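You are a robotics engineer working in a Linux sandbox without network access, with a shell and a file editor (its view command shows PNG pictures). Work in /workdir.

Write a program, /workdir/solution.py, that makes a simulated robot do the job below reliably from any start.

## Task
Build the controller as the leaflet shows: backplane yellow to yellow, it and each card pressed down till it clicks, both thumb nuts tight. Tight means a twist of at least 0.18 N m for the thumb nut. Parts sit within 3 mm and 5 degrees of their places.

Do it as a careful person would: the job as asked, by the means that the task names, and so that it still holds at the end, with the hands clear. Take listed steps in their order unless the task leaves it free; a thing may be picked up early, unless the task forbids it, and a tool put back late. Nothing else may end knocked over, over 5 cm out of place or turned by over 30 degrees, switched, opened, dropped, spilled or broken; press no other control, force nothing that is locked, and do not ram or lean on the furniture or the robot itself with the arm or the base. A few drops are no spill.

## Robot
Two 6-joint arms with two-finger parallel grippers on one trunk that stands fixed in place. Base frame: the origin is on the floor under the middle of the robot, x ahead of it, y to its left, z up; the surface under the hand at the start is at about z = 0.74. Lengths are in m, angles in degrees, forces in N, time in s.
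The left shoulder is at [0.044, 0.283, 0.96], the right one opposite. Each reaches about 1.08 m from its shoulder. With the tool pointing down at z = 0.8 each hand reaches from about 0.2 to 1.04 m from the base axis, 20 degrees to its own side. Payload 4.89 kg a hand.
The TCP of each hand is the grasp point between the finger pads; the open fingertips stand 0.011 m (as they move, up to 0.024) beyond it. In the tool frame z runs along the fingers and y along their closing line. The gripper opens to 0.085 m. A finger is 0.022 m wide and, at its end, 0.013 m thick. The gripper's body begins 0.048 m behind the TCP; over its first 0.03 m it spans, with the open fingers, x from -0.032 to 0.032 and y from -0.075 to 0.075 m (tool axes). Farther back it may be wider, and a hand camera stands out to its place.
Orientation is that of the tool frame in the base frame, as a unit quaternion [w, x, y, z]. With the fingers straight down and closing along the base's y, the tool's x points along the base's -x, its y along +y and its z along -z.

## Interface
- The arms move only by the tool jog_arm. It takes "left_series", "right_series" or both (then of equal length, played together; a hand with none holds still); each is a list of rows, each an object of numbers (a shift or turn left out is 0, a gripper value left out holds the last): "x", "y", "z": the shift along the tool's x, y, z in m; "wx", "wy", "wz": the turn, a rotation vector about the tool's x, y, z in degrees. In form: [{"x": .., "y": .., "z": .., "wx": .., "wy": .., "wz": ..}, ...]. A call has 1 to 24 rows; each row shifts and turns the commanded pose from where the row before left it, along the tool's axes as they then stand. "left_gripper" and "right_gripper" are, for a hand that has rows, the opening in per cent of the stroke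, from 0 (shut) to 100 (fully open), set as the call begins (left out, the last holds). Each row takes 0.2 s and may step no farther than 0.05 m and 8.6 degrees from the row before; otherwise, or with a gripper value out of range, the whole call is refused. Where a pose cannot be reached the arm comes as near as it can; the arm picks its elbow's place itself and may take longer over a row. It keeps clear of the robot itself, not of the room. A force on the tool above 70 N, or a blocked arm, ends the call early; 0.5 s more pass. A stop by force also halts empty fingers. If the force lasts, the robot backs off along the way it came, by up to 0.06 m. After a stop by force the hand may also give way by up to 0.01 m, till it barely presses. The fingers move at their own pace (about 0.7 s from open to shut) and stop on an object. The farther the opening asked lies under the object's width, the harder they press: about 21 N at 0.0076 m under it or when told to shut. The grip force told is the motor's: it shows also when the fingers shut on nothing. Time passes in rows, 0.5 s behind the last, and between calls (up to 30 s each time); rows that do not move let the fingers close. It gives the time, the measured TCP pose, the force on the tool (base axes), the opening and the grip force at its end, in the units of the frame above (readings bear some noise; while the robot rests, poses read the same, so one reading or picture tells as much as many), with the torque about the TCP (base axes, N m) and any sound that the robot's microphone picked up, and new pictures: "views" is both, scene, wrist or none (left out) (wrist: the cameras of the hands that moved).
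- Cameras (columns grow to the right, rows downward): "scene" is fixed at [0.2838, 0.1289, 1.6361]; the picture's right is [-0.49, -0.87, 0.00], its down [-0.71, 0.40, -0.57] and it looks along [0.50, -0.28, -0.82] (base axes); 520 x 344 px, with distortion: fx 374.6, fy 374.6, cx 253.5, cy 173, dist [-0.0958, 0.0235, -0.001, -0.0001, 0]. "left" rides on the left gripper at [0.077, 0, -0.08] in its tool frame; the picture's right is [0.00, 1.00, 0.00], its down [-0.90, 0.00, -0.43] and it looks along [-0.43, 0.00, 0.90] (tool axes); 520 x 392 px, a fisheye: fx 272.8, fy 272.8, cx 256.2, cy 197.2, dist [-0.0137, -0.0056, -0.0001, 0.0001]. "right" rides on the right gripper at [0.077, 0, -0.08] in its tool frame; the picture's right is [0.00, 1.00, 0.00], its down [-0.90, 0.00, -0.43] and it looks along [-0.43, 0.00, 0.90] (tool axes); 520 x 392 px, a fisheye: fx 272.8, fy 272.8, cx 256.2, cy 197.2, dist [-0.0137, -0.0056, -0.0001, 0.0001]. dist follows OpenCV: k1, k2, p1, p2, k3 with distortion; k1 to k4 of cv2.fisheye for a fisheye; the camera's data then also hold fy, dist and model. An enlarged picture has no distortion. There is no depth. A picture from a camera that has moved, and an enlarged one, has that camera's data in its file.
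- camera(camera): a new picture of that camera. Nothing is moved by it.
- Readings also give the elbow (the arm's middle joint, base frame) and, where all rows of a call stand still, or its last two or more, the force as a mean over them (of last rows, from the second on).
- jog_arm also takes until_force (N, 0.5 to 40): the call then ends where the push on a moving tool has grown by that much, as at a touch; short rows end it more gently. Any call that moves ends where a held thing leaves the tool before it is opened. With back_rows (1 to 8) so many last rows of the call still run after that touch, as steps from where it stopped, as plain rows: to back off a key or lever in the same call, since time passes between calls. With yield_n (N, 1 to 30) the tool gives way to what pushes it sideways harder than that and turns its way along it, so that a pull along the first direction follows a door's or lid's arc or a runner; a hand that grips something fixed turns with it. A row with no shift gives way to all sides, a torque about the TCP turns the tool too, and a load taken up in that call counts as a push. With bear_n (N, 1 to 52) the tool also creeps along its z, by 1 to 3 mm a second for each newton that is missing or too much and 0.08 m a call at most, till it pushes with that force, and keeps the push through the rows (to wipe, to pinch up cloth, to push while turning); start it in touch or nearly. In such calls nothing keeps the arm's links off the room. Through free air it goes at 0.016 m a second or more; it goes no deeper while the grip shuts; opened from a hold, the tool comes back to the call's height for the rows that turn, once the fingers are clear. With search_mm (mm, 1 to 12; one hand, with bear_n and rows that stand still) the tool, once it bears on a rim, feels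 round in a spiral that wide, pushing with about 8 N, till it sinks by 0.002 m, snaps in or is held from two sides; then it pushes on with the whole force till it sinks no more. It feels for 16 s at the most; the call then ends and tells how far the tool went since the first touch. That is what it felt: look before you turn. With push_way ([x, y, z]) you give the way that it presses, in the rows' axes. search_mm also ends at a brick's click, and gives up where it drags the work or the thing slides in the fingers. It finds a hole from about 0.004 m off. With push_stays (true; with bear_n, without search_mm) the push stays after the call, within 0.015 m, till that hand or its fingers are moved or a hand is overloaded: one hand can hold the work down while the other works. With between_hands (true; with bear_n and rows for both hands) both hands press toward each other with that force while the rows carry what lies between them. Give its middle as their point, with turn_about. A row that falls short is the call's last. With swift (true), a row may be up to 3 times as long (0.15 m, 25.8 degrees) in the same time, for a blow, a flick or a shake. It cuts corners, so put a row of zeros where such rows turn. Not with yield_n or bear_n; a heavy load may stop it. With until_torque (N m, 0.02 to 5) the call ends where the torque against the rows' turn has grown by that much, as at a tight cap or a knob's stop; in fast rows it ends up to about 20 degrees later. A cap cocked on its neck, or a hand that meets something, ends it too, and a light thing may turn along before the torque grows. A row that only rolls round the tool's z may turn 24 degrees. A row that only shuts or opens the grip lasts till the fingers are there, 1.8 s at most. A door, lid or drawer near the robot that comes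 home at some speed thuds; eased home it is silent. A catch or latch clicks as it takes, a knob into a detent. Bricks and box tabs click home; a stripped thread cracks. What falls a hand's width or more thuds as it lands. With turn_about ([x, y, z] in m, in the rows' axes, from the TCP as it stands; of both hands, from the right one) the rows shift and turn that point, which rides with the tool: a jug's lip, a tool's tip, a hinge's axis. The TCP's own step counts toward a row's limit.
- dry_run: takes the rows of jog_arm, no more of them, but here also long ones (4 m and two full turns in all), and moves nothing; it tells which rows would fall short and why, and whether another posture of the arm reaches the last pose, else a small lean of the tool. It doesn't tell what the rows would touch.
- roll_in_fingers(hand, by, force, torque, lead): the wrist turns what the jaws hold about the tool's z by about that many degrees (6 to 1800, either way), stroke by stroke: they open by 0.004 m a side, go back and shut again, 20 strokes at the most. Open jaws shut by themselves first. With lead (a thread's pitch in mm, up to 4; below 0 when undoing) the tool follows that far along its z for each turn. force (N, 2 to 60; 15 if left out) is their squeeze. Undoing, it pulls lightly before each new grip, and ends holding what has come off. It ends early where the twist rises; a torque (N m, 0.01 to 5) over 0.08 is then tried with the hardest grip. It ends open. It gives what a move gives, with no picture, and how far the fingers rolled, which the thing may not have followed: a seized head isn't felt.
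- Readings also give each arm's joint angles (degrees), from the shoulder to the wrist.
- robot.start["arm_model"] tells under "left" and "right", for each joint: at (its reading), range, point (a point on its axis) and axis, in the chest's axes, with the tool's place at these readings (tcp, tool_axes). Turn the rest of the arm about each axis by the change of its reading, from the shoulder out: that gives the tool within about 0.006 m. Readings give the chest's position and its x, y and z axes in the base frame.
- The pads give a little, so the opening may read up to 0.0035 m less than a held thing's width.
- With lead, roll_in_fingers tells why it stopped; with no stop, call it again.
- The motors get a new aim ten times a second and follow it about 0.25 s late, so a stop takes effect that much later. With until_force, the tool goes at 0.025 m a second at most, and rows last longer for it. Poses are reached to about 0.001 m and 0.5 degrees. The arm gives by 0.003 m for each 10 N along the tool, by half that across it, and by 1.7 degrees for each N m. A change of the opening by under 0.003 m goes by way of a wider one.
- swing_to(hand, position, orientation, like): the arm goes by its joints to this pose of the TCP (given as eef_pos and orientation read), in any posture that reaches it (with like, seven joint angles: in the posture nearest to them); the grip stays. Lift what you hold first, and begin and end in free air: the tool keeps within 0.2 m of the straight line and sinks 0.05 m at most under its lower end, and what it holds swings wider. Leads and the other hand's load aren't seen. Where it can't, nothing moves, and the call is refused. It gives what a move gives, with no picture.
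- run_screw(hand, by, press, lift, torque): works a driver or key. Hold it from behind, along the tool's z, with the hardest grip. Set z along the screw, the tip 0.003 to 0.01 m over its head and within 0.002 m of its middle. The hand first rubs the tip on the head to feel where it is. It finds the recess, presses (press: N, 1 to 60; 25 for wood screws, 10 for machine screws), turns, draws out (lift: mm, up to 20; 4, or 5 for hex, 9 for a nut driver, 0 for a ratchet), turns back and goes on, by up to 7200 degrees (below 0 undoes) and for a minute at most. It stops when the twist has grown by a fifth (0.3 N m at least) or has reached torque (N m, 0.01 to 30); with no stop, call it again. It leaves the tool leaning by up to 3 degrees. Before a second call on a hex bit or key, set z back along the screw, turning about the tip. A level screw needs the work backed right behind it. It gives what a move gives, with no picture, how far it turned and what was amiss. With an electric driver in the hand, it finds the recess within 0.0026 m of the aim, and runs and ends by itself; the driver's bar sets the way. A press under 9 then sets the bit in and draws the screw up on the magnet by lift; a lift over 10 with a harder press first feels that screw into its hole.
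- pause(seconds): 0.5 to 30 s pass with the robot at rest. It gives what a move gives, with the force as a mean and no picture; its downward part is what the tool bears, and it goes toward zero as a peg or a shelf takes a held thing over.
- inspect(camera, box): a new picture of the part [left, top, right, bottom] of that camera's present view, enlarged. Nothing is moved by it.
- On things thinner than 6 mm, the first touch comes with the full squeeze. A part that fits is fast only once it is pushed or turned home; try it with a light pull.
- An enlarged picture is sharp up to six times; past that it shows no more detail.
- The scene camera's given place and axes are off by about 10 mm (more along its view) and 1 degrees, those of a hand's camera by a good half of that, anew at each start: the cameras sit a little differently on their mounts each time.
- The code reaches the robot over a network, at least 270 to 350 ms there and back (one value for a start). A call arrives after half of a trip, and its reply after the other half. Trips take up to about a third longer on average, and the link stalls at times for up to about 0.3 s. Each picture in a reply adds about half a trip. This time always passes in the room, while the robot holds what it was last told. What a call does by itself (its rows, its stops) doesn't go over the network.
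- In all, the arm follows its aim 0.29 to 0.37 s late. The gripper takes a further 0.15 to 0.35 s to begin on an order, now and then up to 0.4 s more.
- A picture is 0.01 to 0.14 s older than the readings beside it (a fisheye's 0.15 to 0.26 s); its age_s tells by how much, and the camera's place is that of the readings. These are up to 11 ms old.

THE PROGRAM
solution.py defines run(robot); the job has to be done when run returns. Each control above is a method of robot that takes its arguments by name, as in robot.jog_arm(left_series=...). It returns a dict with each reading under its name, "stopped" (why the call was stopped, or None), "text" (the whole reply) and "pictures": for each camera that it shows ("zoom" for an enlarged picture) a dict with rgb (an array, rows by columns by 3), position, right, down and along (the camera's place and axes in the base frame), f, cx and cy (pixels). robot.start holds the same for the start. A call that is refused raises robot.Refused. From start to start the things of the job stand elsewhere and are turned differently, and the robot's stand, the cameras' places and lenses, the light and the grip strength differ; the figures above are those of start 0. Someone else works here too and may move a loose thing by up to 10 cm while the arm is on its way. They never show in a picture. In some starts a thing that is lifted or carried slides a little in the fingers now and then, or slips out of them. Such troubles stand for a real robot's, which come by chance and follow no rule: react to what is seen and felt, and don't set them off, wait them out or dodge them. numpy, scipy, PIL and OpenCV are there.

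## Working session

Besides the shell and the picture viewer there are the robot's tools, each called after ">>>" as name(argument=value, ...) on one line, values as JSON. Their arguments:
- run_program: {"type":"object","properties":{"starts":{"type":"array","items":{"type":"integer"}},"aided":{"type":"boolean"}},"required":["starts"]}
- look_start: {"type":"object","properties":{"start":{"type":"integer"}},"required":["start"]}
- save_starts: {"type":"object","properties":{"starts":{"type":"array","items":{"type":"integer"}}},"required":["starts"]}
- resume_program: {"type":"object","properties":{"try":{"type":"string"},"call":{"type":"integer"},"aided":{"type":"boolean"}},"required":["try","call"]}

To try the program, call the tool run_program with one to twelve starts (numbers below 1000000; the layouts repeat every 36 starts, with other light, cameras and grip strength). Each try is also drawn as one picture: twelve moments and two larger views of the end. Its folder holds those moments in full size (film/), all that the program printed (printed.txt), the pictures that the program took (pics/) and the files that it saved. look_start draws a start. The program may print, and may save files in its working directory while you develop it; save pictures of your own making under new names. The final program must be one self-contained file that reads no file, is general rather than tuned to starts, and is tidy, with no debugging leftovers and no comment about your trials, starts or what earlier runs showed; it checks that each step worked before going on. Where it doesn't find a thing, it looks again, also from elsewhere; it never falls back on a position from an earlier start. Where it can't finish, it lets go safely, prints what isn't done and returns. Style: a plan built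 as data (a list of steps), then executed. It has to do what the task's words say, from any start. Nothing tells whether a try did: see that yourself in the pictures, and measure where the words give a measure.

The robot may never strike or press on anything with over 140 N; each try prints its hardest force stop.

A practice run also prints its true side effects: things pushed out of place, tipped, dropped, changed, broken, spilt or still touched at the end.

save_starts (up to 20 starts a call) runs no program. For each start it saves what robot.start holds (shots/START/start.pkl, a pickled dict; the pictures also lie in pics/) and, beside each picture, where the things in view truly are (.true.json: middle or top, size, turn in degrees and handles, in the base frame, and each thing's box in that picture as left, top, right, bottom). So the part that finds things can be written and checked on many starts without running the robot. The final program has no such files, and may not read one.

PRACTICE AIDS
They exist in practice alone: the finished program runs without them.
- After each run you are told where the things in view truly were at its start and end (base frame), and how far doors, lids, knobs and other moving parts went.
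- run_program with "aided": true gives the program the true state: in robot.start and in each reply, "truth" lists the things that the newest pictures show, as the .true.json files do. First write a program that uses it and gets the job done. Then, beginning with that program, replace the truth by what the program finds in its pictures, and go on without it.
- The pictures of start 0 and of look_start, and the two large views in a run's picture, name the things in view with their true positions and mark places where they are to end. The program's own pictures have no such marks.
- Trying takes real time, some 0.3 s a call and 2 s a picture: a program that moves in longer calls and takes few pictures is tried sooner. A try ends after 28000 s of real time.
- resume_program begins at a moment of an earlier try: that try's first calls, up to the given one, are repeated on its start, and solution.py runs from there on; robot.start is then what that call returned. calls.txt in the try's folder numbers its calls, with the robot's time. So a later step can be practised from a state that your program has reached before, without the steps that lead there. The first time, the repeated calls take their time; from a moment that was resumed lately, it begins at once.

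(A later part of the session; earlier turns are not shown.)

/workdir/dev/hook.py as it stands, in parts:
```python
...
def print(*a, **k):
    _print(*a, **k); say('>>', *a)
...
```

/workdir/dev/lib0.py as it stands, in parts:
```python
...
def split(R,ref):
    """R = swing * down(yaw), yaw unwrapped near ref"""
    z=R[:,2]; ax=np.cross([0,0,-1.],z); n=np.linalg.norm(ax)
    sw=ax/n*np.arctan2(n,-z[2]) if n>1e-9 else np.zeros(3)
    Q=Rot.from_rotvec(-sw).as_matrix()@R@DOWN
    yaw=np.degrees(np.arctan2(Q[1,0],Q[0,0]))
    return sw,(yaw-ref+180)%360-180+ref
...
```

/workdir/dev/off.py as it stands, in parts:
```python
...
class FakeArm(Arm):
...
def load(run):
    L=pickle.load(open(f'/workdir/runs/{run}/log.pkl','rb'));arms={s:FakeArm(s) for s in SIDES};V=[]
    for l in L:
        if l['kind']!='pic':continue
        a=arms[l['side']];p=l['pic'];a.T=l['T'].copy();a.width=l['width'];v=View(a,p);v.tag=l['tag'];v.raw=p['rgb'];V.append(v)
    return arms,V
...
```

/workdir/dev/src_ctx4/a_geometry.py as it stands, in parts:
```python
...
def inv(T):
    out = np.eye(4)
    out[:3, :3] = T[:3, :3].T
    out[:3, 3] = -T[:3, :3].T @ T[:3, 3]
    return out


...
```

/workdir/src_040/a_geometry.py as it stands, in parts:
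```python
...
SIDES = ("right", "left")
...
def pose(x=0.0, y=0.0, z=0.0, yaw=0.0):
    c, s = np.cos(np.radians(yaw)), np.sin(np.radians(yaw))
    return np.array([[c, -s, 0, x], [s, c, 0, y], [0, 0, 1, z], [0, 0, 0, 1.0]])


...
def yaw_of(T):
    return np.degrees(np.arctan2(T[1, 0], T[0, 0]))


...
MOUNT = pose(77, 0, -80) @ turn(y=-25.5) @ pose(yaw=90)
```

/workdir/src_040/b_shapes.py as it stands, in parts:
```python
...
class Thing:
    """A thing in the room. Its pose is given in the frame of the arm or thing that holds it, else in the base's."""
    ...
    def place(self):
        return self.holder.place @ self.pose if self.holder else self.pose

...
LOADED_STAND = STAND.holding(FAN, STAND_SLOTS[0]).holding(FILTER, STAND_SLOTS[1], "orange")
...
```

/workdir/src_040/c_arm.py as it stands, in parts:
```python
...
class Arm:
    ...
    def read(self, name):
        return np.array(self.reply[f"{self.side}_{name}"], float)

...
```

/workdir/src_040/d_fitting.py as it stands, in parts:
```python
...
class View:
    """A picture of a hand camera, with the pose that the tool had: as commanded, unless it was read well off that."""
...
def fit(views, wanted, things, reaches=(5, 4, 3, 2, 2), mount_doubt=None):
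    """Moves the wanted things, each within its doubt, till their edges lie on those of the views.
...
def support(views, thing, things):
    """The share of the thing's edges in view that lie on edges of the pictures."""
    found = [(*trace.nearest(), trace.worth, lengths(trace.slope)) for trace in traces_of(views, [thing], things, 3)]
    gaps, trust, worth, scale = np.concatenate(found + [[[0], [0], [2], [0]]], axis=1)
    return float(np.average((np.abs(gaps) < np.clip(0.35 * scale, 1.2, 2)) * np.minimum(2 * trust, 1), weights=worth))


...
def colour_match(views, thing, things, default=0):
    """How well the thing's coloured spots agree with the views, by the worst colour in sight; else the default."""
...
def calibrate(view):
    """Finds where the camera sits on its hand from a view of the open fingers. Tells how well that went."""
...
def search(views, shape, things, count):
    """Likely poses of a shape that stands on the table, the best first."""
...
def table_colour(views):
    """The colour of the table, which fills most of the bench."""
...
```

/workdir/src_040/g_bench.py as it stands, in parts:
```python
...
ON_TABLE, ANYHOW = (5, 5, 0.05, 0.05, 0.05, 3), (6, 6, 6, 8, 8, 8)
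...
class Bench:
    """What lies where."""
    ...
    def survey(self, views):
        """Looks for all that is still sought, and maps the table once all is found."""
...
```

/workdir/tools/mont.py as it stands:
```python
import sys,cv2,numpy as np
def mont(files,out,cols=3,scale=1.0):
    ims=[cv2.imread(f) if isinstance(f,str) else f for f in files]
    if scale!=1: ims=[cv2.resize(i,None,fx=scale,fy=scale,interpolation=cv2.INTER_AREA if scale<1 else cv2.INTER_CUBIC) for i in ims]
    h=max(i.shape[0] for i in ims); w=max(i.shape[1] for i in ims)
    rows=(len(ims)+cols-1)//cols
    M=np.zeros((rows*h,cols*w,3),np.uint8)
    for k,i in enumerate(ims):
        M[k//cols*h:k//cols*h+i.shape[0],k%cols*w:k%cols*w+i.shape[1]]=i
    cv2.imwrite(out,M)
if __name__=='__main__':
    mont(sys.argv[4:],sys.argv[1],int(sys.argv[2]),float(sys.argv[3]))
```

View /workdir/v/a.png

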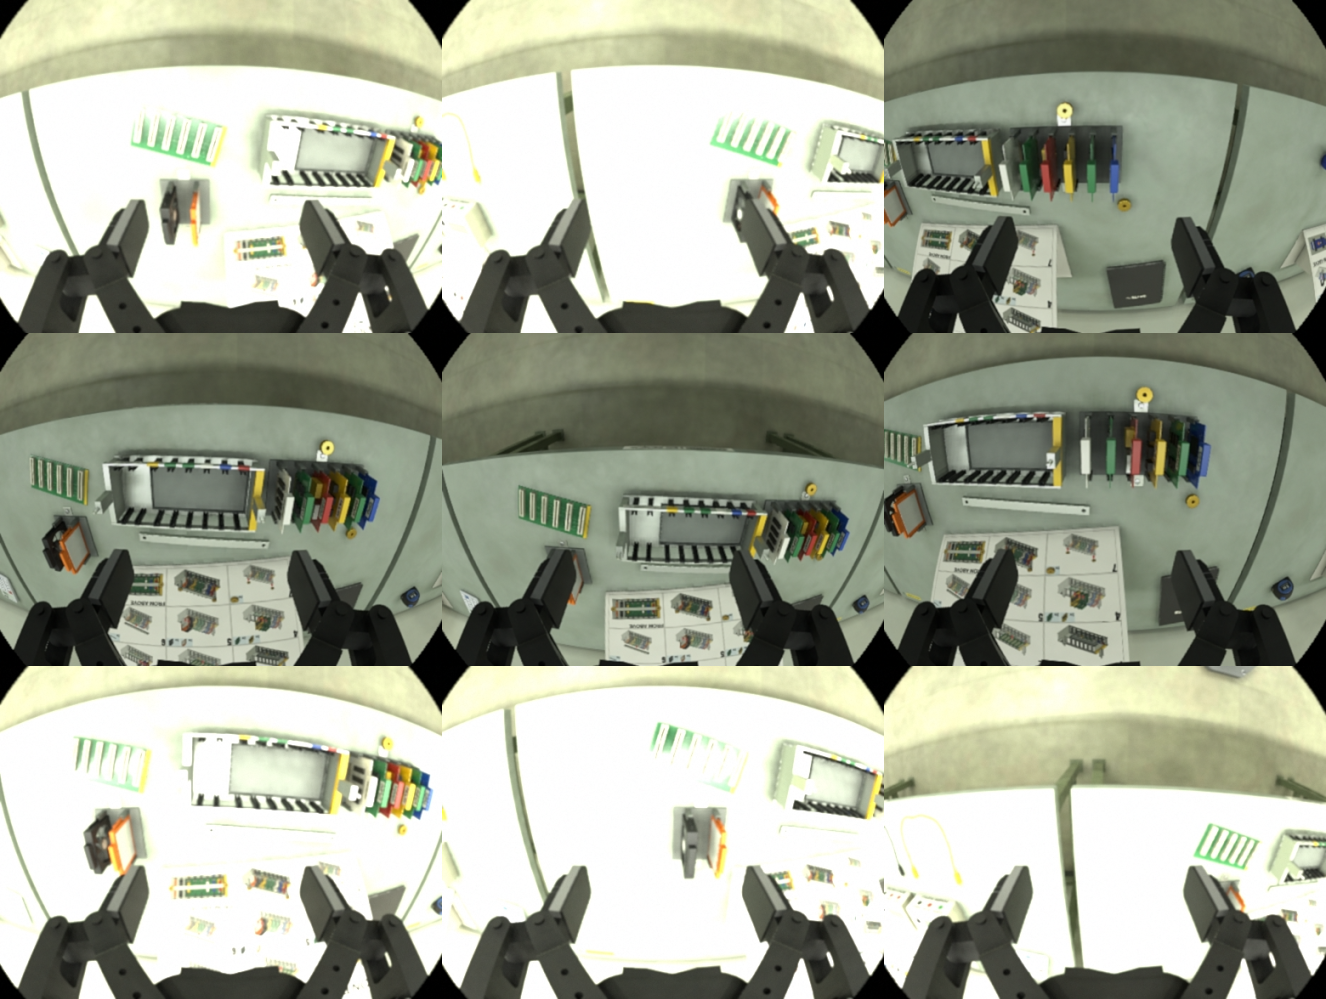

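```bash
cd /workdir && cat > dev/t_271.py <<'EOF'
exec(open('/workdir/dev/off.py').read())
def views_of(run):
    arms={s:FakeArm(s) for s in SIDES};V=[];Z=[]
    files=[f for f in sorted(glob.glob(f'/workdir/runs/{run}/pics/*.png')) if '/000_' not in f]
    for k,f in enumerate(files[:11]):
        j=json.load(open(f[:-4]+'.json'));j['rgb']=cv2.imread(f)[:,:,::-1]
        side=SIDES_ORDER[k] if k<2 else f[:-4].split('_')[-1]
        if side=='zoom': break
        a=arms[side];read=pose(*np.multiply(j["position"],1000));read[:3,:3]=np.transpose([j["right"],j["down"],j["along"]]);a.T=read@inv(MOUNT)
        v=View(a,j);v.raw=j['rgb']
        if k<2: print('calibrate',side,round(calibrate(v),2))
        else: V.append(v)
    return arms,V
SIDES_ORDER=('left','right')
if __name__=='__main__':
  arms,V=views_of('040_start271')
  for n in (4,9):
    views=V[:n]
    for a in arms.values(): a.table_colour=table_colour([v for v in views if v.arm is a]);print(a.side,a.table_colour)
    b=Bench();b.survey(views);print('sought',[t.name for t in b.sought])
    for t in b.things:
        print('  ',t.name,t.place[:3,3].round(),round(yaw_of(t.place)),'sup',round(support(views,t,b.things),2),'col',round(colour_match(views,t,b.things),2))
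    st=Thing('s',LOADED_STAND)
    for score,st.pose in search(views,LOADED_STAND,b.things,3):
        things=b.things+[st];fit(views,{st:ON_TABLE},things,(7,5,4,3,2,2))
        print('stand',round(score,2),st.pose[:3,3].round(),round(yaw_of(st.pose)),'sup',round(support(views,st,things),2),[round(support([v],st,things),2) for v in views],'col',round(colour_match(views,st,things),2))
EOF
OMP_NUM_THREADS=1 timeout 200 python3 dev/t_271.py; python3 - <<'EOF'
import glob,cv2,numpy as np
R=[]
for d in sorted(glob.glob('/workdir/runs/03[2-9]_start*')+glob.glob('/workdir/runs/040_start*')):
    for side in ('left','right'):
        fs=[f for f in sorted(glob.glob(f'{d}/pics/*_{side}.png')) if '/000_' not in f][:2]
        if fs:
            im=np.concatenate([cv2.imread(f)[100:230,60:460] for f in fs]);R.append((np.median(im[...,1]),round((im.min(2)>250).mean(),2),d.split('/')[-1],side))
R.sort(reverse=True);print(len(R));print(R[:14]);print(R[-4:])
EOF
```

```text
calibrate left 0.97
calibrate right 0.92
right [254.27 254.33 253.77]
left [141.38 153.87 133.43]
sought ['cassette stand']
   cage [834. -56. 740.] -93 sup 0.65 col 0.94
   card rack [838. 196. 740.] -90 sup 0.82 col 0.75
   red card [838. 179. 745.] -90 sup 0.84 col 0.78
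   blue card [838. 281. 745.] -90 sup 0.87 col 0.92
   white card [838. 111. 745.] -90 sup 0.72 col 0.45
   green card [838. 247. 745.] -90 sup 0.9 col 0.78
   green card [838. 145. 745.] -90 sup 0.86 col 0.76
   yellow card [838. 213. 745.] -90 sup 0.79 col 0.95
   backplane [ 810. -341.  740.] -106 sup 0.52 col 0.42
   retaining bar [953. -25. 740.] 86 sup 0.81 col 0.89
   thumb nut [754. 200. 740.] 0 sup 0.96 col 0.95
   thumb nut [941. 307. 740.] 0 sup 0.89 col 0.87
stand 0.54 [ 954. -331.  740.] -90 sup 0.71 [0.68, 0.67, 0.83, 0.7] col 0.52
stand 0.5 [838. 225. 740.] -92 sup 0.48 [0.44, 0.0, 0.44, 0.54] col 0.0
stand 0.47 [839. 189. 740.] -92 sup 0.52 [0.55, 0.0, 0.47, 0.55] col 0.01
right [254.29 254.35 254.  ]
left [138.45 150.36 130.9 ]
sought ['cassette stand', 'backplane']
   cage [834. -57. 740.] -93 sup 0.63 col 0.93
   card rack [839. 196. 740.] -90 sup 0.78 col 0.69
   red card [838. 179. 745.] -90 sup 0.84 col 0.75
   blue card [839. 281. 745.] -90 sup 0.88 col 0.87
   white card [838. 111. 745.] -90 sup 0.64 col 0.55
   green card [838. 145. 745.] -90 sup 0.82 col 0.75
   green card [839. 247. 745.] -90 sup 0.94 col 0.69
   yellow card [839. 213. 745.] -90 sup 0.8 col 0.93
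   retaining bar [953. -24. 740.] 86 sup 0.74 col 0.9
   thumb nut [941. 307. 740.] 0 sup 0.95 col 0.86
   thumb nut [754. 201. 740.] 0 sup 0.89 col 0.89
stand 0.52 [839. 202. 740.] 89 sup 0.54 [0.53, 0.0, 0.44, 0.52, 0.75, 0.63, 0.44, 0.0, 0.0] col 0.28
stand 0.51 [838. 122. 740.] -90 sup 0.42 [0.47, 0.0, 0.37, 0.48, 0.5, 0.41, 0.28, 0.27, 0.0] col 0.04
stand 0.5 [ 954. -331.  740.] -90 sup 0.68 [0.66, 0.64, 0.81, 0.74, 0.77, 0.78, 0.52, 0.74, 0.4] col 0.47
216
[(np.float64(255.0), np.float64(0.67), '040_start271', 'right'), (np.float64(210.0), np.float64(0.04), '039_start255', 'right'), (np.float64(209.0), np.float64(0.04), '038_start255', 'right'), (np.float64(204.0), np.float64(0.03), '037_start237', 'right'), (np.float64(204.0), np.float64(0.01), '039_start255', 'left'), (np.float64(203.0), np.float64(0.02), '038_start255', 'left'), (np.float64(196.0), np.float64(0.01), '032_start181', 'left'), (np.float64(195.0), np.float64(0.01), '039_start268', 'right'), (np.float64(192.0), np.float64(0.01), '036_start228', 'right'), (np.float64(192.0), np.float64(0.01), '036_start228', 'left'), (np.float64(191.0), np.float64(0.02), '033_start193', 'right'), (np.float64(190.0), np.float64(0.01), '034_start217', 'right'), (np.float64(190.0), np.float64(0.0), '040_start275', 'right'), (np.float64(190.0), np.float64(0.0), '037_start240', 'right')]
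[(np.float64(124.0), np.float64(0.0), '035_start222', 'right'), (np.float64(121.0), np.float64(0.0), '040_start279', 'right'), (np.float64(121.0), np.float64(0.0), '037_start245', 'right'), (np.float64(115.0), np.float64(0.0), '038_start248', 'right')]
```

```bash
cd /workdir && cmp solution.py clean_040.py && cmp solution.py runs/040_start279/solution.py && echo "same as the tried file"; head -32 solution.py; grep -nE "open\(|pickle|truth|imwrite|import os|sleep|TODO|debug|start [0-9]" solution.py; grep -n "print(" solution.py; grep -nE "#" solution.py | grep -v -- "# ---" | cut -c1-150; awk 'length>120' solution.py | wc -l; grep -c slipped runs/040_start*/printed.txt | grep -v ":0"
```

```text
same as the tried file
"""Builds the controller of the leaflet: backplane, six cards, filter, fan, bar and two thumb nuts.

Lengths are in mm and angles in degrees; poses are 4 x 4 matrices. Parts are found by fitting
their edges to the pictures of the hand cameras, which are first calibrated on the fingers.
"""
import collections
import contextlib
import functools
import itertools
import re
from dataclasses import dataclass, replace

import cv2
import numpy as np
from numpy.linalg import inv
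from scipy.ndimage import median_filter, minimum_filter
from scipy.optimize import linear_sum_assignment
from scipy.spatial.transform import Rotation

TABLE = 740.0
SIDES = ("right", "left")


class Trouble(Exception):
    """A step did not go as it should."""


class Stuck(Exception):
    """The job cannot go on."""


# ---------------------------------------------------------------- poses
1292:def footprint(shape, inset=0):
1615:            free = room[cells(middles[:, None] + apply(T, footprint(part.shape))[:, :2])].min(1)
1712:            if (not bench.table[cells(apply(places[0], footprint(CAGE, overhang)))].all()
2220:                print(f"Trouble: {trouble}.")
2248:        print(f"Stopped: {reason}.")
2254:    print("Not done: " + ", ".join(left) if left else "The controller is built.")
222:# Each part's origin is the middle of its underside. In the finished controller all parts lie as
223:# the cage does: x along it, away from its yellow end.
611:            # An edge that is seen nearly from the pads' plane tells nothing of a slide along them.
868:LINES = np.array([apply(pose(yaw=137.508 * k), (np.sqrt(1 - z * z), 0, z))      # spread evenly over a half sphere
998:    core = thing.shape.boxes * (0.86 if thing.shape is BAR else 1, 1, 1)    # a stud may pass through an end of the bar
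1188:    entry: float            # the height over the seat at which it begins to slide in
1189:    finish: str             # "click", "rest" or "screw"
1190:    holds: tuple            # for the part as it is laid out
1191:    spare_holds: tuple      # for the part once it has fallen, or when it is hemmed in
1192:    tops: tuple = ()        # where it can be pressed down
1193:    drop: float = 0         # the height over the seat at which it is let go, if it slides in guides
1194:    spins: tuple = (0,)     # the yaws that leave it as it was
1515:        self.grip = None        # the one in use
1516:        self.failed = []        # tool poses at which a grip has failed
1773:BAR_DROP = 2            # let go this high, so that the fingertips stay off the cards
2049:                part.pose = pose(z=height + 0.7) @ part.pose    # a touch tells its height better than a view
0
runs/040_start263/printed.txt:2
runs/040_start270/printed.txt:1
runs/040_start273/printed.txt:1
runs/040_start276/printed.txt:3
runs/040_start279/printed.txt:1
```

View /workdir/runs/040_start276/film.png

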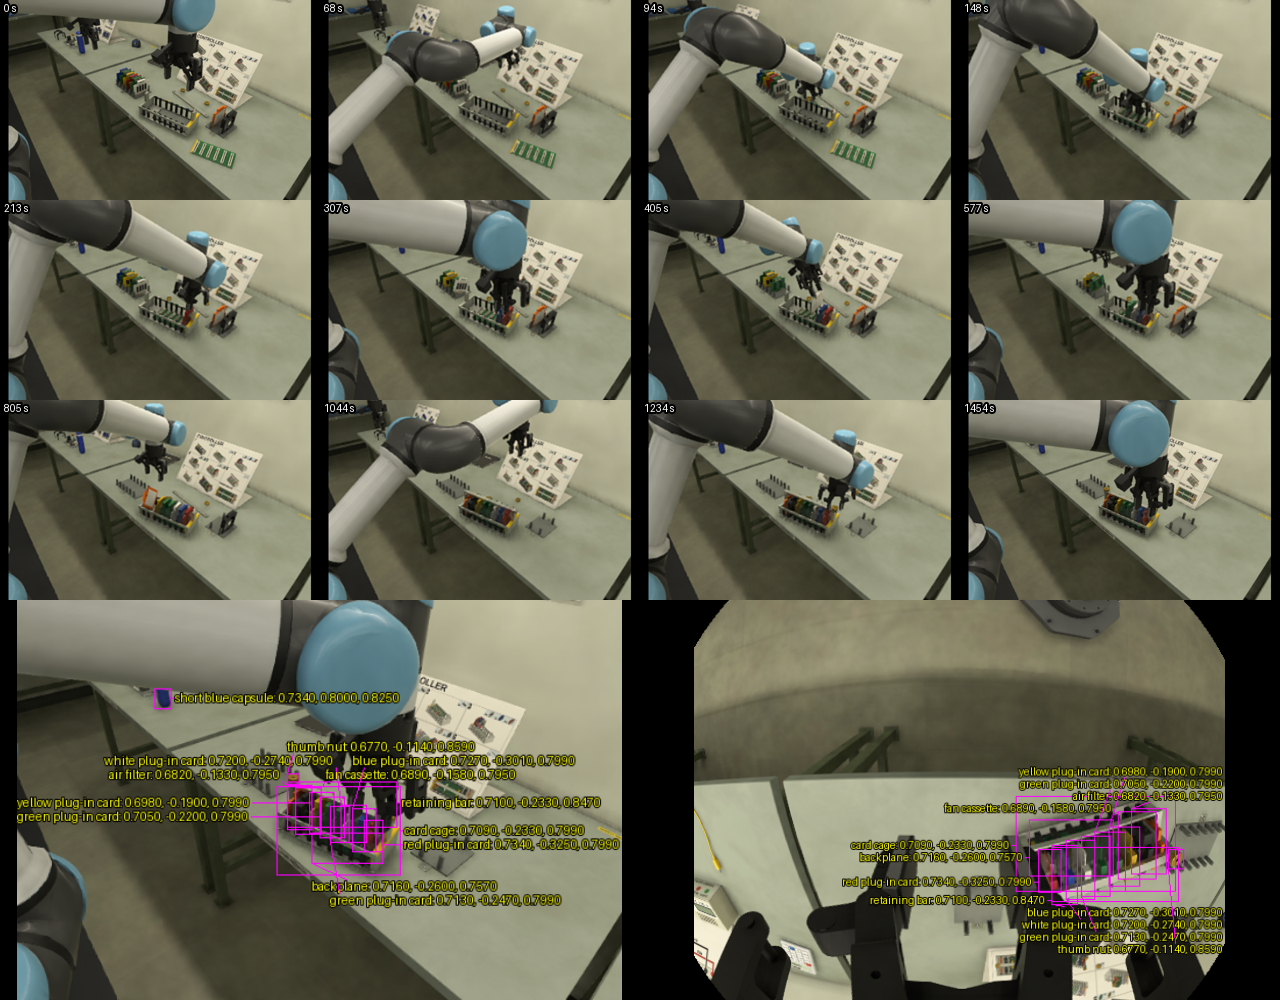

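```bash
cd /workdir; cmp solution.py clean_040.py && echo same; wc -l solution.py; ls -dt runs/04* | head -20; ls -l --time-style=full-iso -d runs/040* runs/039* | head -30; grep -n "can't find" solution.py
```

```text
same
2254 solution.py
runs/040_start263
runs/040_start276
runs/040_start270
runs/040_start272
runs/040_start277
runs/040_start273
runs/040_start275
runs/040_start269
runs/040_start279
runs/040_start278
runs/040_start274
runs/040_start271
drwxr-xr-x 4 agent agent 4096 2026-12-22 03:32:17.017573598 +0000 runs/039_start255
drwxr-xr-x 4 agent agent 4096 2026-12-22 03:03:15.373573598 +0000 runs/039_start258
drwxr-xr-x 4 agent agent 4096 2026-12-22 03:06:09.709573598 +0000 runs/039_start259
drwxr-xr-x 4 agent agent 4096 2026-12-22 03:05:23.189573598 +0000 runs/039_start260
drwxr-xr-x 4 agent agent 4096 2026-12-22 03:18:19.873573598 +0000 runs/039_start261
drwxr-xr-x 4 agent agent 4096 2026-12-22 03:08:37.685573598 +0000 runs/039_start262
drwxr-xr-x 4 agent agent 4096 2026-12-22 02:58:42.357573598 +0000 runs/039_start263
drwxr-xr-x 4 agent agent 4096 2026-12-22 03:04:36.021573598 +0000 runs/039_start264
drwxr-xr-x 4 agent agent 4096 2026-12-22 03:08:41.765573598 +0000 runs/039_start265
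drwxr-xr-x 4 agent agent 4096 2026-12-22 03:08:05.853573598 +0000 runs/039_start266
drwxr-xr-x 4 agent agent 4096 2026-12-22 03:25:08.417573598 +0000 runs/039_start267
drwxr-xr-x 4 agent agent 4096 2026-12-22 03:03:53.097573598 +0000 runs/039_start268
drwxr-xr-x 4 agent agent 4096 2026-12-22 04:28:31.881573598 +0000 runs/040_start263
drwxr-xr-x 4 agent agent 4096 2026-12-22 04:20:58.329573598 +0000 runs/040_start269
drwxr-xr-x 4 agent agent 4096 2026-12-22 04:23:52.849573598 +0000 runs/040_start270
drwxr-xr-x 4 agent agent 4096 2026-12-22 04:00:52.721573598 +0000 runs/040_start271
drwxr-xr-x 4 agent agent 4096 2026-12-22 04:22:45.881573598 +0000 runs/040_start272
drwxr-xr-x 4 agent agent 4096 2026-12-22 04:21:45.045573598 +0000 runs/040_start273
drwxr-xr-x 4 agent agent 4096 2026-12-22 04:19:10.153573598 +0000 runs/040_start274
drwxr-xr-x 4 agent agent 4096 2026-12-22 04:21:20.033573598 +0000 runs/040_start275
drwxr-xr-x 4 agent agent 4096 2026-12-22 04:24:14.349573598 +0000 runs/040_start276
drwxr-xr-x 4 agent agent 4096 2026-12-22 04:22:44.881573598 +0000 runs/040_start277
drwxr-xr-x 4 agent agent 4096 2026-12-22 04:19:48.401573598 +0000 runs/040_start278
drwxr-xr-x 4 agent agent 4096 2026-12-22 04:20:30.901573598 +0000 runs/040_start279
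1887:        raise Stuck("can't find the " + ", ".join(thing.name for thing in self.bench.sought))
1907:            raise Stuck(f"can't find the {thing.name}")
1932:        raise Stuck(f"can't find the {part.name}")
```

```bash
cd /workdir; cat runs/040_start271/printed.txt | tail -30; ls runs/040_start271/pics | head -80; sed -n 1790,1940p solution.py
```

```text
Stopped: can't find the cassette stand.
Not done: backplane, red card, blue card, white card, green card, green card, yellow card, air filter, fan cassette, retaining bar, thumb nut, thumb nut
000_left.json
000_left.png
000_right.json
000_right.png
000_scene.json
000_scene.png
002_zoom.json
002_zoom.png
006_zoom.json
006_zoom.png
008_right.json
008_right.png
011_right.json
011_right.png
015_left.json
015_left.png
017_left.json
017_left.png
020_left.json
020_left.png
022_left.json
022_left.png
026_right.json
026_right.png
029_right.json
029_right.png
031_right.json
031_right.png
        return next((thing for thing in self.bench.things if thing.holder is self.arm), None)

    @property
    def latched(self):
        """How many latches hold, by what has been heard."""
        return self.sounds["snap"] - self.sounds["pop"]

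    @property
    def open_latches(self):
        return max(0, sum(part.step.finish == "click" for part in self.bench.seated()) - self.latched)

    # ---- moving

    def travel(self, target, opening=None):
        """Goes up, and over all things to above the target."""
        arm, way = self.arm, self.bench.course(self.arm, target)
        if self.load and way[0][2, 3] > arm.T[2, 3] + 1:
            arm.move(raised(arm.T, min(way[0][2, 3] - arm.T[2, 3], self.planner.grip.hold.rise)), step=10)
        if norm(offset(arm.T, way[0])) > 1:
            arm.move(way[0], step=20)
        arm.move(*way[1:], rest=2, opening=opening)

    def creep(self, target, force=6.0, step=5.0, slack=0.5):
        """Goes slowly to a pose near things. It may touch one within the slack."""
        for _ in range(3):
            if not self.arm.feel(target, force, step, rest=2) or norm(offset(self.arm.T, target)) < slack:
                return
            if norm(self.arm.force) > force / 2:
                break
        raise Trouble("something is in the way")

    def use(self, side):
        """Parks the other arm."""
        if self.arm.side != side:
            self.travel(PARK[self.arm.side])
        self.arm = self.arms[side]

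    # ---- looking

    def wide_views(self, points, height):
        views = []
        for x, y in points:
            self.travel(pose(x, y, height) @ DOWN)
            reply = self.arm.listen(self.robot.camera(camera=self.arm.side))
            views.append(View(self.arm, reply["pictures"][self.arm.side]))
        return views

    def enlarged(self, middle, size):
        left, top = np.clip(np.subtract(middle, size / 2), 0, (520 - size, 392 - size)).astype(int).tolist()
        reply = self.robot.inspect(camera=self.arm.side, box=[left, top, left + size, top + size])
        return View(self.arm, self.arm.listen(reply)["pictures"]["zoom"])

    def close_up(self, thing, margin):
        """An enlarged view of the thing and of that much around it."""
        frame = inv(self.arm.T @ self.arm.mount) @ thing.place
        points = apply(frame, corners(thing.shape.bounds + np.outer([-margin, margin], [1, 1, 0])))
        pixels = np.clip(self.lenses[self.arm.side].project(points), (70, 10), (450, 370))
        size = max(np.ptp(pixels, axis=0).max(), 26000 / norm(points.mean(0)))
        return self.enlarged((pixels.min(0) + pixels.max(0)) / 2, int(min(size, 360)))

    def look_around(self, spot, distance, span):
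        """Views of that span around the spot from several sides."""
        views = []
        for lean in LEANS:
            T = turn(*lean) @ DOWN
            T[:3, 3] = spot - distance * (T @ turn(y=-15))[:3, 2] - T[:3, :3] @ MOUNT[:3, 3]
            self.travel(T, STROKE)
            point, lens = apply(inv(self.arm.T @ self.arm.mount), spot), self.lenses[self.arm.side]
            views.append(self.enlarged(lens.project(point), int(np.clip(span * lens.f / norm(point), 80, 360))))
        return views

    def calibrate(self):
        for shift in (0, 130, 260):
            self.travel(pose(x=shift) @ PARK[self.arm.side], STROKE)
            if calibrate(self.enlarged((256, 197), 340)) > 0.7:
                return
        raise Stuck(f"the {self.arm.side} camera does not show its fingers")

    def overview(self):
        """Wide views of the whole table, and more of them each time."""
        views = []
        for lookouts in LOOKOUTS:
            for side, points in lookouts.items():
                self.use(side)
                views += self.wide_views(points, 1050)
                self.arm.table_colour = table_colour([view for view in views if view.arm is self.arm])
            yield views

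    def survey(self):
        """Calibrates both cameras and finds all things."""
        self.calibrate()
        self.use("right")
        self.calibrate()
        for views in self.overview():
            self.bench.survey(views)
            if not self.bench.sought:
                return
        raise Stuck("can't find the " + ", ".join(thing.name for thing in self.bench.sought))

    def locate(self, thing, span, view=None, doubt=ON_TABLE):
        """Corrects the place of a thing that stands on the table, and looks around if it isn't there."""
        things, before, view = self.bench.things, thing.pose, view or self.close_up(thing, span + 10)
        match(view, thing, things, (span, span, 0, 0, 0, 0 if thing.shape is NUT else span / 3), doubt)
        there = recognised([view], thing, things, 0.4) if thing.step else support([view], thing, things) > 0.5
        thing.pose = on_table(thing.pose) if there else before
        if not there:
            self.look_for(thing)
            raise Trouble(f"the {thing.name} lay elsewhere")

    def look_for(self, thing):
        """Searches for the thing from above and around its last place."""
        views = []
        for shifts in (((-60, -70), (-60, 70)), ((30, 0), (-150, 0)), ((0, -220), (0, 220))):
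            views += self.wide_views(thing.place[:2, 3] + shifts, 1030)
            if self.bench.find(views, thing):
                return
        if not thing.step:
            raise Stuck(f"can't find the {thing.name}")
        self.bench.lose(thing)

    def leads(self, part):
        """Where a part that has fallen may be: near its last place, on the table, in a holder or at its seat."""
        bench, last = self.bench, apply(part.pose, part.shape.middle)
        yield last
        for views in self.overview():
            if not recognised(views, bench.cage, bench.things):
                bench.find(views, bench.cage)
            places = [bench.seats(part)[0], *(thing.pose for thing in bench.things if not thing.step)]
            yield from sorted(bench.strays(views) + [T[:3, 3] for T in places], key=lambda spot: norm(spot - last))

    def recover(self, part):
        """Finds a part that has fallen."""
        bench, last = self.bench, part.pose
        for x, y, _ in self.leads(part):
            self.use(min(SIDES, key=lambda side: max(800, norm(SHOULDER[side][:2] - (x, y))) - (side == self.arm.side)))
            spot = np.array([x, y, TABLE + 50])
            views = self.look_around(spot, 290, 220 if part.shape is NUT else 320)
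            fit(views, {bench.cage: np.multiply(ON_TABLE, 0.2)}, bench.things)
            for part.pose in bench.guesses(views, part, spot):
                span = max(160, norm(np.ptp(part.shape.bounds, axis=0)) + 30)
                if bench.confirm(self.look_around(apply(part.pose, part.shape.middle), 200, span), part, last):
                    return
        raise Stuck(f"can't find the {part.name}")

    # ---- taking

    def reach_for(self, move):
        """Brings the open fingers around the thing."""
        bench, thing, grip = self.bench, move.thing, move.grip
        astray = thing in bench.astray()
```

```bash
cd /workdir; grep -n "^def \|^class \|^    def " solution.py; ls -t *.py | head -30; nproc
```

```text
24:class Trouble(Exception):
28:class Stuck(Exception):
34:def pose(x=0.0, y=0.0, z=0.0, yaw=0.0):
39:def turn(x=0.0, y=0.0, z=0.0):
46:def twist(v):
53:def untwist(T):
57:def placed(points):
64:def apply(T, points):
68:def nudged(T, v):
75:def offset(A, B):
81:def raised(T, height):
85:def backed(T, way):
90:def on_table(T):
94:def yaw_of(T):
98:def tilt_of(T):
102:def rotation_between(a, b):
109:def wrap(angle):
113:def norm(v):
117:def lengths(vectors):
128:def box(x, y, z):
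133:def mirrored(axis, *boxes):
138:def shifted(boxes, xs):
142:def ring(x, z, radius, count=12):
148:def corners(b):
152:def outline(boxes):
156:def dotted(lines, spacing):
165:def hidden(points, eye, boxes):
174:def spots(xs, ys, z):
178:class Shape:
181:    def __init__(self, boxes, lines=None, spacing=8.0, **colours):
188:    def holding(self, part, slot, *colours):
198:class Thing:
207:    def place(self):
211:    def pivot(self):
215:    def twisted(self, v):
218:    def hand_to(self, holder):
230:def cage_shape():
241:def holder_shape(length, slots):
247:def card_shape(colour, parts_depth):
255:def cassette_shape(thickness, colour):
262:def backplane_shape():
269:def bar_shape():
275:def nut_shape():
282:def pads_shape():
301:def hand_in_view(opening):
318:def fingertip(opening):
324:class Posture:
332:def posture(side, T):
352:def lean_and_yaw(side, T):
361:def between(side, A, B, step):
372:class Arm:
377:    def __init__(self, robot, side, sounds):
383:    def read(self, name):
387:    def place(self):
391:    def measured(self):
398:    def width(self):
402:    def force(self):
406:    def touch(self):
411:    def dropped(self):
414:    def resync(self):
417:    def advance(self, T):
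423:    def correct(self, pace):
434:    def listen(self, reply):
438:    def take(self, reply):
442:    def jog(self, rows, opening=None, **options):
448:    def follow(self, poses, opening=None, **options):
473:    def stop_between(self, A, B):
482:    def move(self, *targets, step=48.0, angle=8.4, rest=1, opening=None, **options):
490:    def feel(self, target, force, step, rest=0):
494:    def grip(self, opening):
505:class View:
508:    def __init__(self, arm, picture):
521:    def camera(self):
524:    def frame_of(self, thing):
528:    def project(self, points):
536:    def within(self, pixels, margin=3):
540:    def clear(self, points, things):
551:    def shows(self, points, things):
558:    def likeness(self, colour):
575:def ramp(value, zero, one):
579:def disc(size):
583:def sample(image, pixels):
589:class Trace:
592:    def __init__(self, view, thing, things, reach):
626:    def lever(self, frame):
631:    def nearest(self):
637:    def votes(self, twists):
646:def traces_of(views, wanted, things, reach):
651:def sweep(view, thing, things, spans, count=1):
671:def fit(views, wanted, things, reaches=(5, 4, 3, 2, 2), mount_doubt=None):
710:def support(views, thing, things):
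717:def best_fit(view, thing, things, rivals, doubt, handicap):
726:def match(view, thing, things, spans, doubt):
731:def match_held(view, part, things):
741:def colour_match(views, thing, things, default=0):
754:def recognised(views, thing, things, least=0.5):
758:def pierced(views, bar, things):
770:def calibrate(view):
790:def bench_map(views, things, height, feature):
803:def edge_feature(view, pixels):
810:def seen_from_above(shape):
819:def search(views, shape, things, count):
855:def table_colour(views):
872:def edge_maps(view, size):
883:class Space:
886:    def __init__(self, views, things, spot, spacing):
911:    def volume(self, values):
917:    def edges(self):
925:    def colour(self, colour):
930:def attitudes(shape, spacing):
940:def search_space(views, shape, things, spot, count=30):
969:def turned(shape, T, **angles):
974:def lookalikes(shape, T):
981:def distinct(found, shape):
987:def likelihood(views, thing, things):
1005:def label_votes(views, card, things):
1026:def apart(boxes, others, frames):
1033:def gap(boxes, others, frames):
1038:def clearance(boxes, frames, things):
1050:def finger_boxes(width, opening):
1057:def hand_boxes(opening):
1064:def wrist_points(side, T):
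1071:def strain(side, T, caution):
1079:def hardship(side, T, hold, opening, things, caution, margin):
1083:    def add(cost):
1087:    def cramp(room, least):
1101:def cells(points):
1107:def heights(things, margin=0):
1116:def inland(mask):
1121:def skimming(side, way, points, relief, wall, slope):
1147:class Grip:
1155:class Hold:
1163:    def __init__(self, points, yaws, lean, openings, rise=95, attitudes=UPRIGHT, cants=(0,), seats=True, effort=0,
1175:    def standing(self, rotation, beyond):
1182:class Step:
1197:    def attitudes(self):
1201:def plate_holds(shape):
1228:def card_step(colour, slot):
1233:def cassette_step(name, shape, slot, hold, drop):
1287:def block(thing, margin=0):
1292:def footprint(shape, inset=0):
1297:def grounded(shape, T):
1302:class Bench:
1305:    def __init__(self):
1313:    def others(self, *things):
1316:    def loose(self):
1319:    def astray(self):
1323:    def seated(self):
1326:    def to_do(self):
1329:    def lose(self, *parts):
1335:    def seats(self, part):
1338:    def slots(self, part):
1346:    def homes(self, part):
1350:    def straighten(self, part):
1362:    def find(self, views, thing):
1376:    def survey(self, views):
1389:    def unpack(self, views, holder, empty, slots, kinds, spins):
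1404:    def bareness(self, views):
1409:    def map_table(self, views):
1432:    def strays(self, views):
1440:    def ranked(self, views, part, starts):
1448:    def guesses(self, views, part, spot):
1456:    def confirm(self, views, part, last):
1479:    def course(self, arm, target):
1502:class Move:
1510:class Planner:
1513:    def __init__(self, bench):
1519:    def supposing(self, thing, place, without=()):
1529:    def efforts(self, grips, places, things, leaving=False):
1539:    def usable(self, holds, places, things, leaving=False):
1545:    def takes(self, part, things=None):
1556:    def easiest(self, manner, thing, grips, goals, things, extra=0.0):
1567:    def seating(self, part, holds, goals):
1572:    def later(self, part):
1581:    def route(self, part, things=None):
1586:    def parking(self, part, suits=lambda place: True):
1597:    def clearing(self, part):
1607:    def free_places(self, part, things):
1621:    def staging(self, part, track=()):
1640:    def spreading(self, part):
1652:    def raking(self, part):
1676:    def accessible(self, part):
1681:    def reachable(self, part):
1687:    def out_of_reach(self, likely=None):
1691:    def cage_shifts(self):
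1701:    def dragging(self):
1728:    def preparation(self):
1741:    def rescue(self):
1752:    def next_move(self):
1759:def easiest_few(grips, count):
1776:class Job:
1779:    def __init__(self, robot):
1789:    def load(self):
1793:    def latched(self):
1798:    def open_latches(self):
1803:    def travel(self, target, opening=None):
1812:    def creep(self, target, force=6.0, step=5.0, slack=0.5):
1821:    def use(self, side):
1829:    def wide_views(self, points, height):
1837:    def enlarged(self, middle, size):
1842:    def close_up(self, thing, margin):
1850:    def look_around(self, spot, distance, span):
1861:    def calibrate(self):
1868:    def overview(self):
1878:    def survey(self):
1889:    def locate(self, thing, span, view=None, doubt=ON_TABLE):
1899:    def look_for(self, thing):
1910:    def leads(self, part):
1920:    def recover(self, part):
1936:    def reach_for(self, move):
1967:    def give_up(self, move, lost):
1976:    def grasp(self, move):
1988:    def let_go(self, holder=None):
1995:    def lay_down(self, goal):
2006:    def ease(self, latched, limit):
2016:    def slide_down(self, floor, entry, drop=0):
2025:    def insert(self, holder, seat, entry, drop=0):
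2058:    def catch_thread(self, seat):
2075:    def screw(self, start):
2092:    def tighten(self, nut):
2100:    def check_studs(self, bar):
2110:    def install(self, goal):
2125:    def park(self, goal):
2135:    def press(self, part):
2153:    def secure(self):
2167:    def drag(self, goal):
2175:    def rake(self, move):
2185:    def carry_out(self, move):
2192:    def advance(self):
2212:    def build(self):
2231:    def withdraw(self):
2243:def run(robot):
clean_040.py
solution.py
clean_039.py
clean_038.py
2
```

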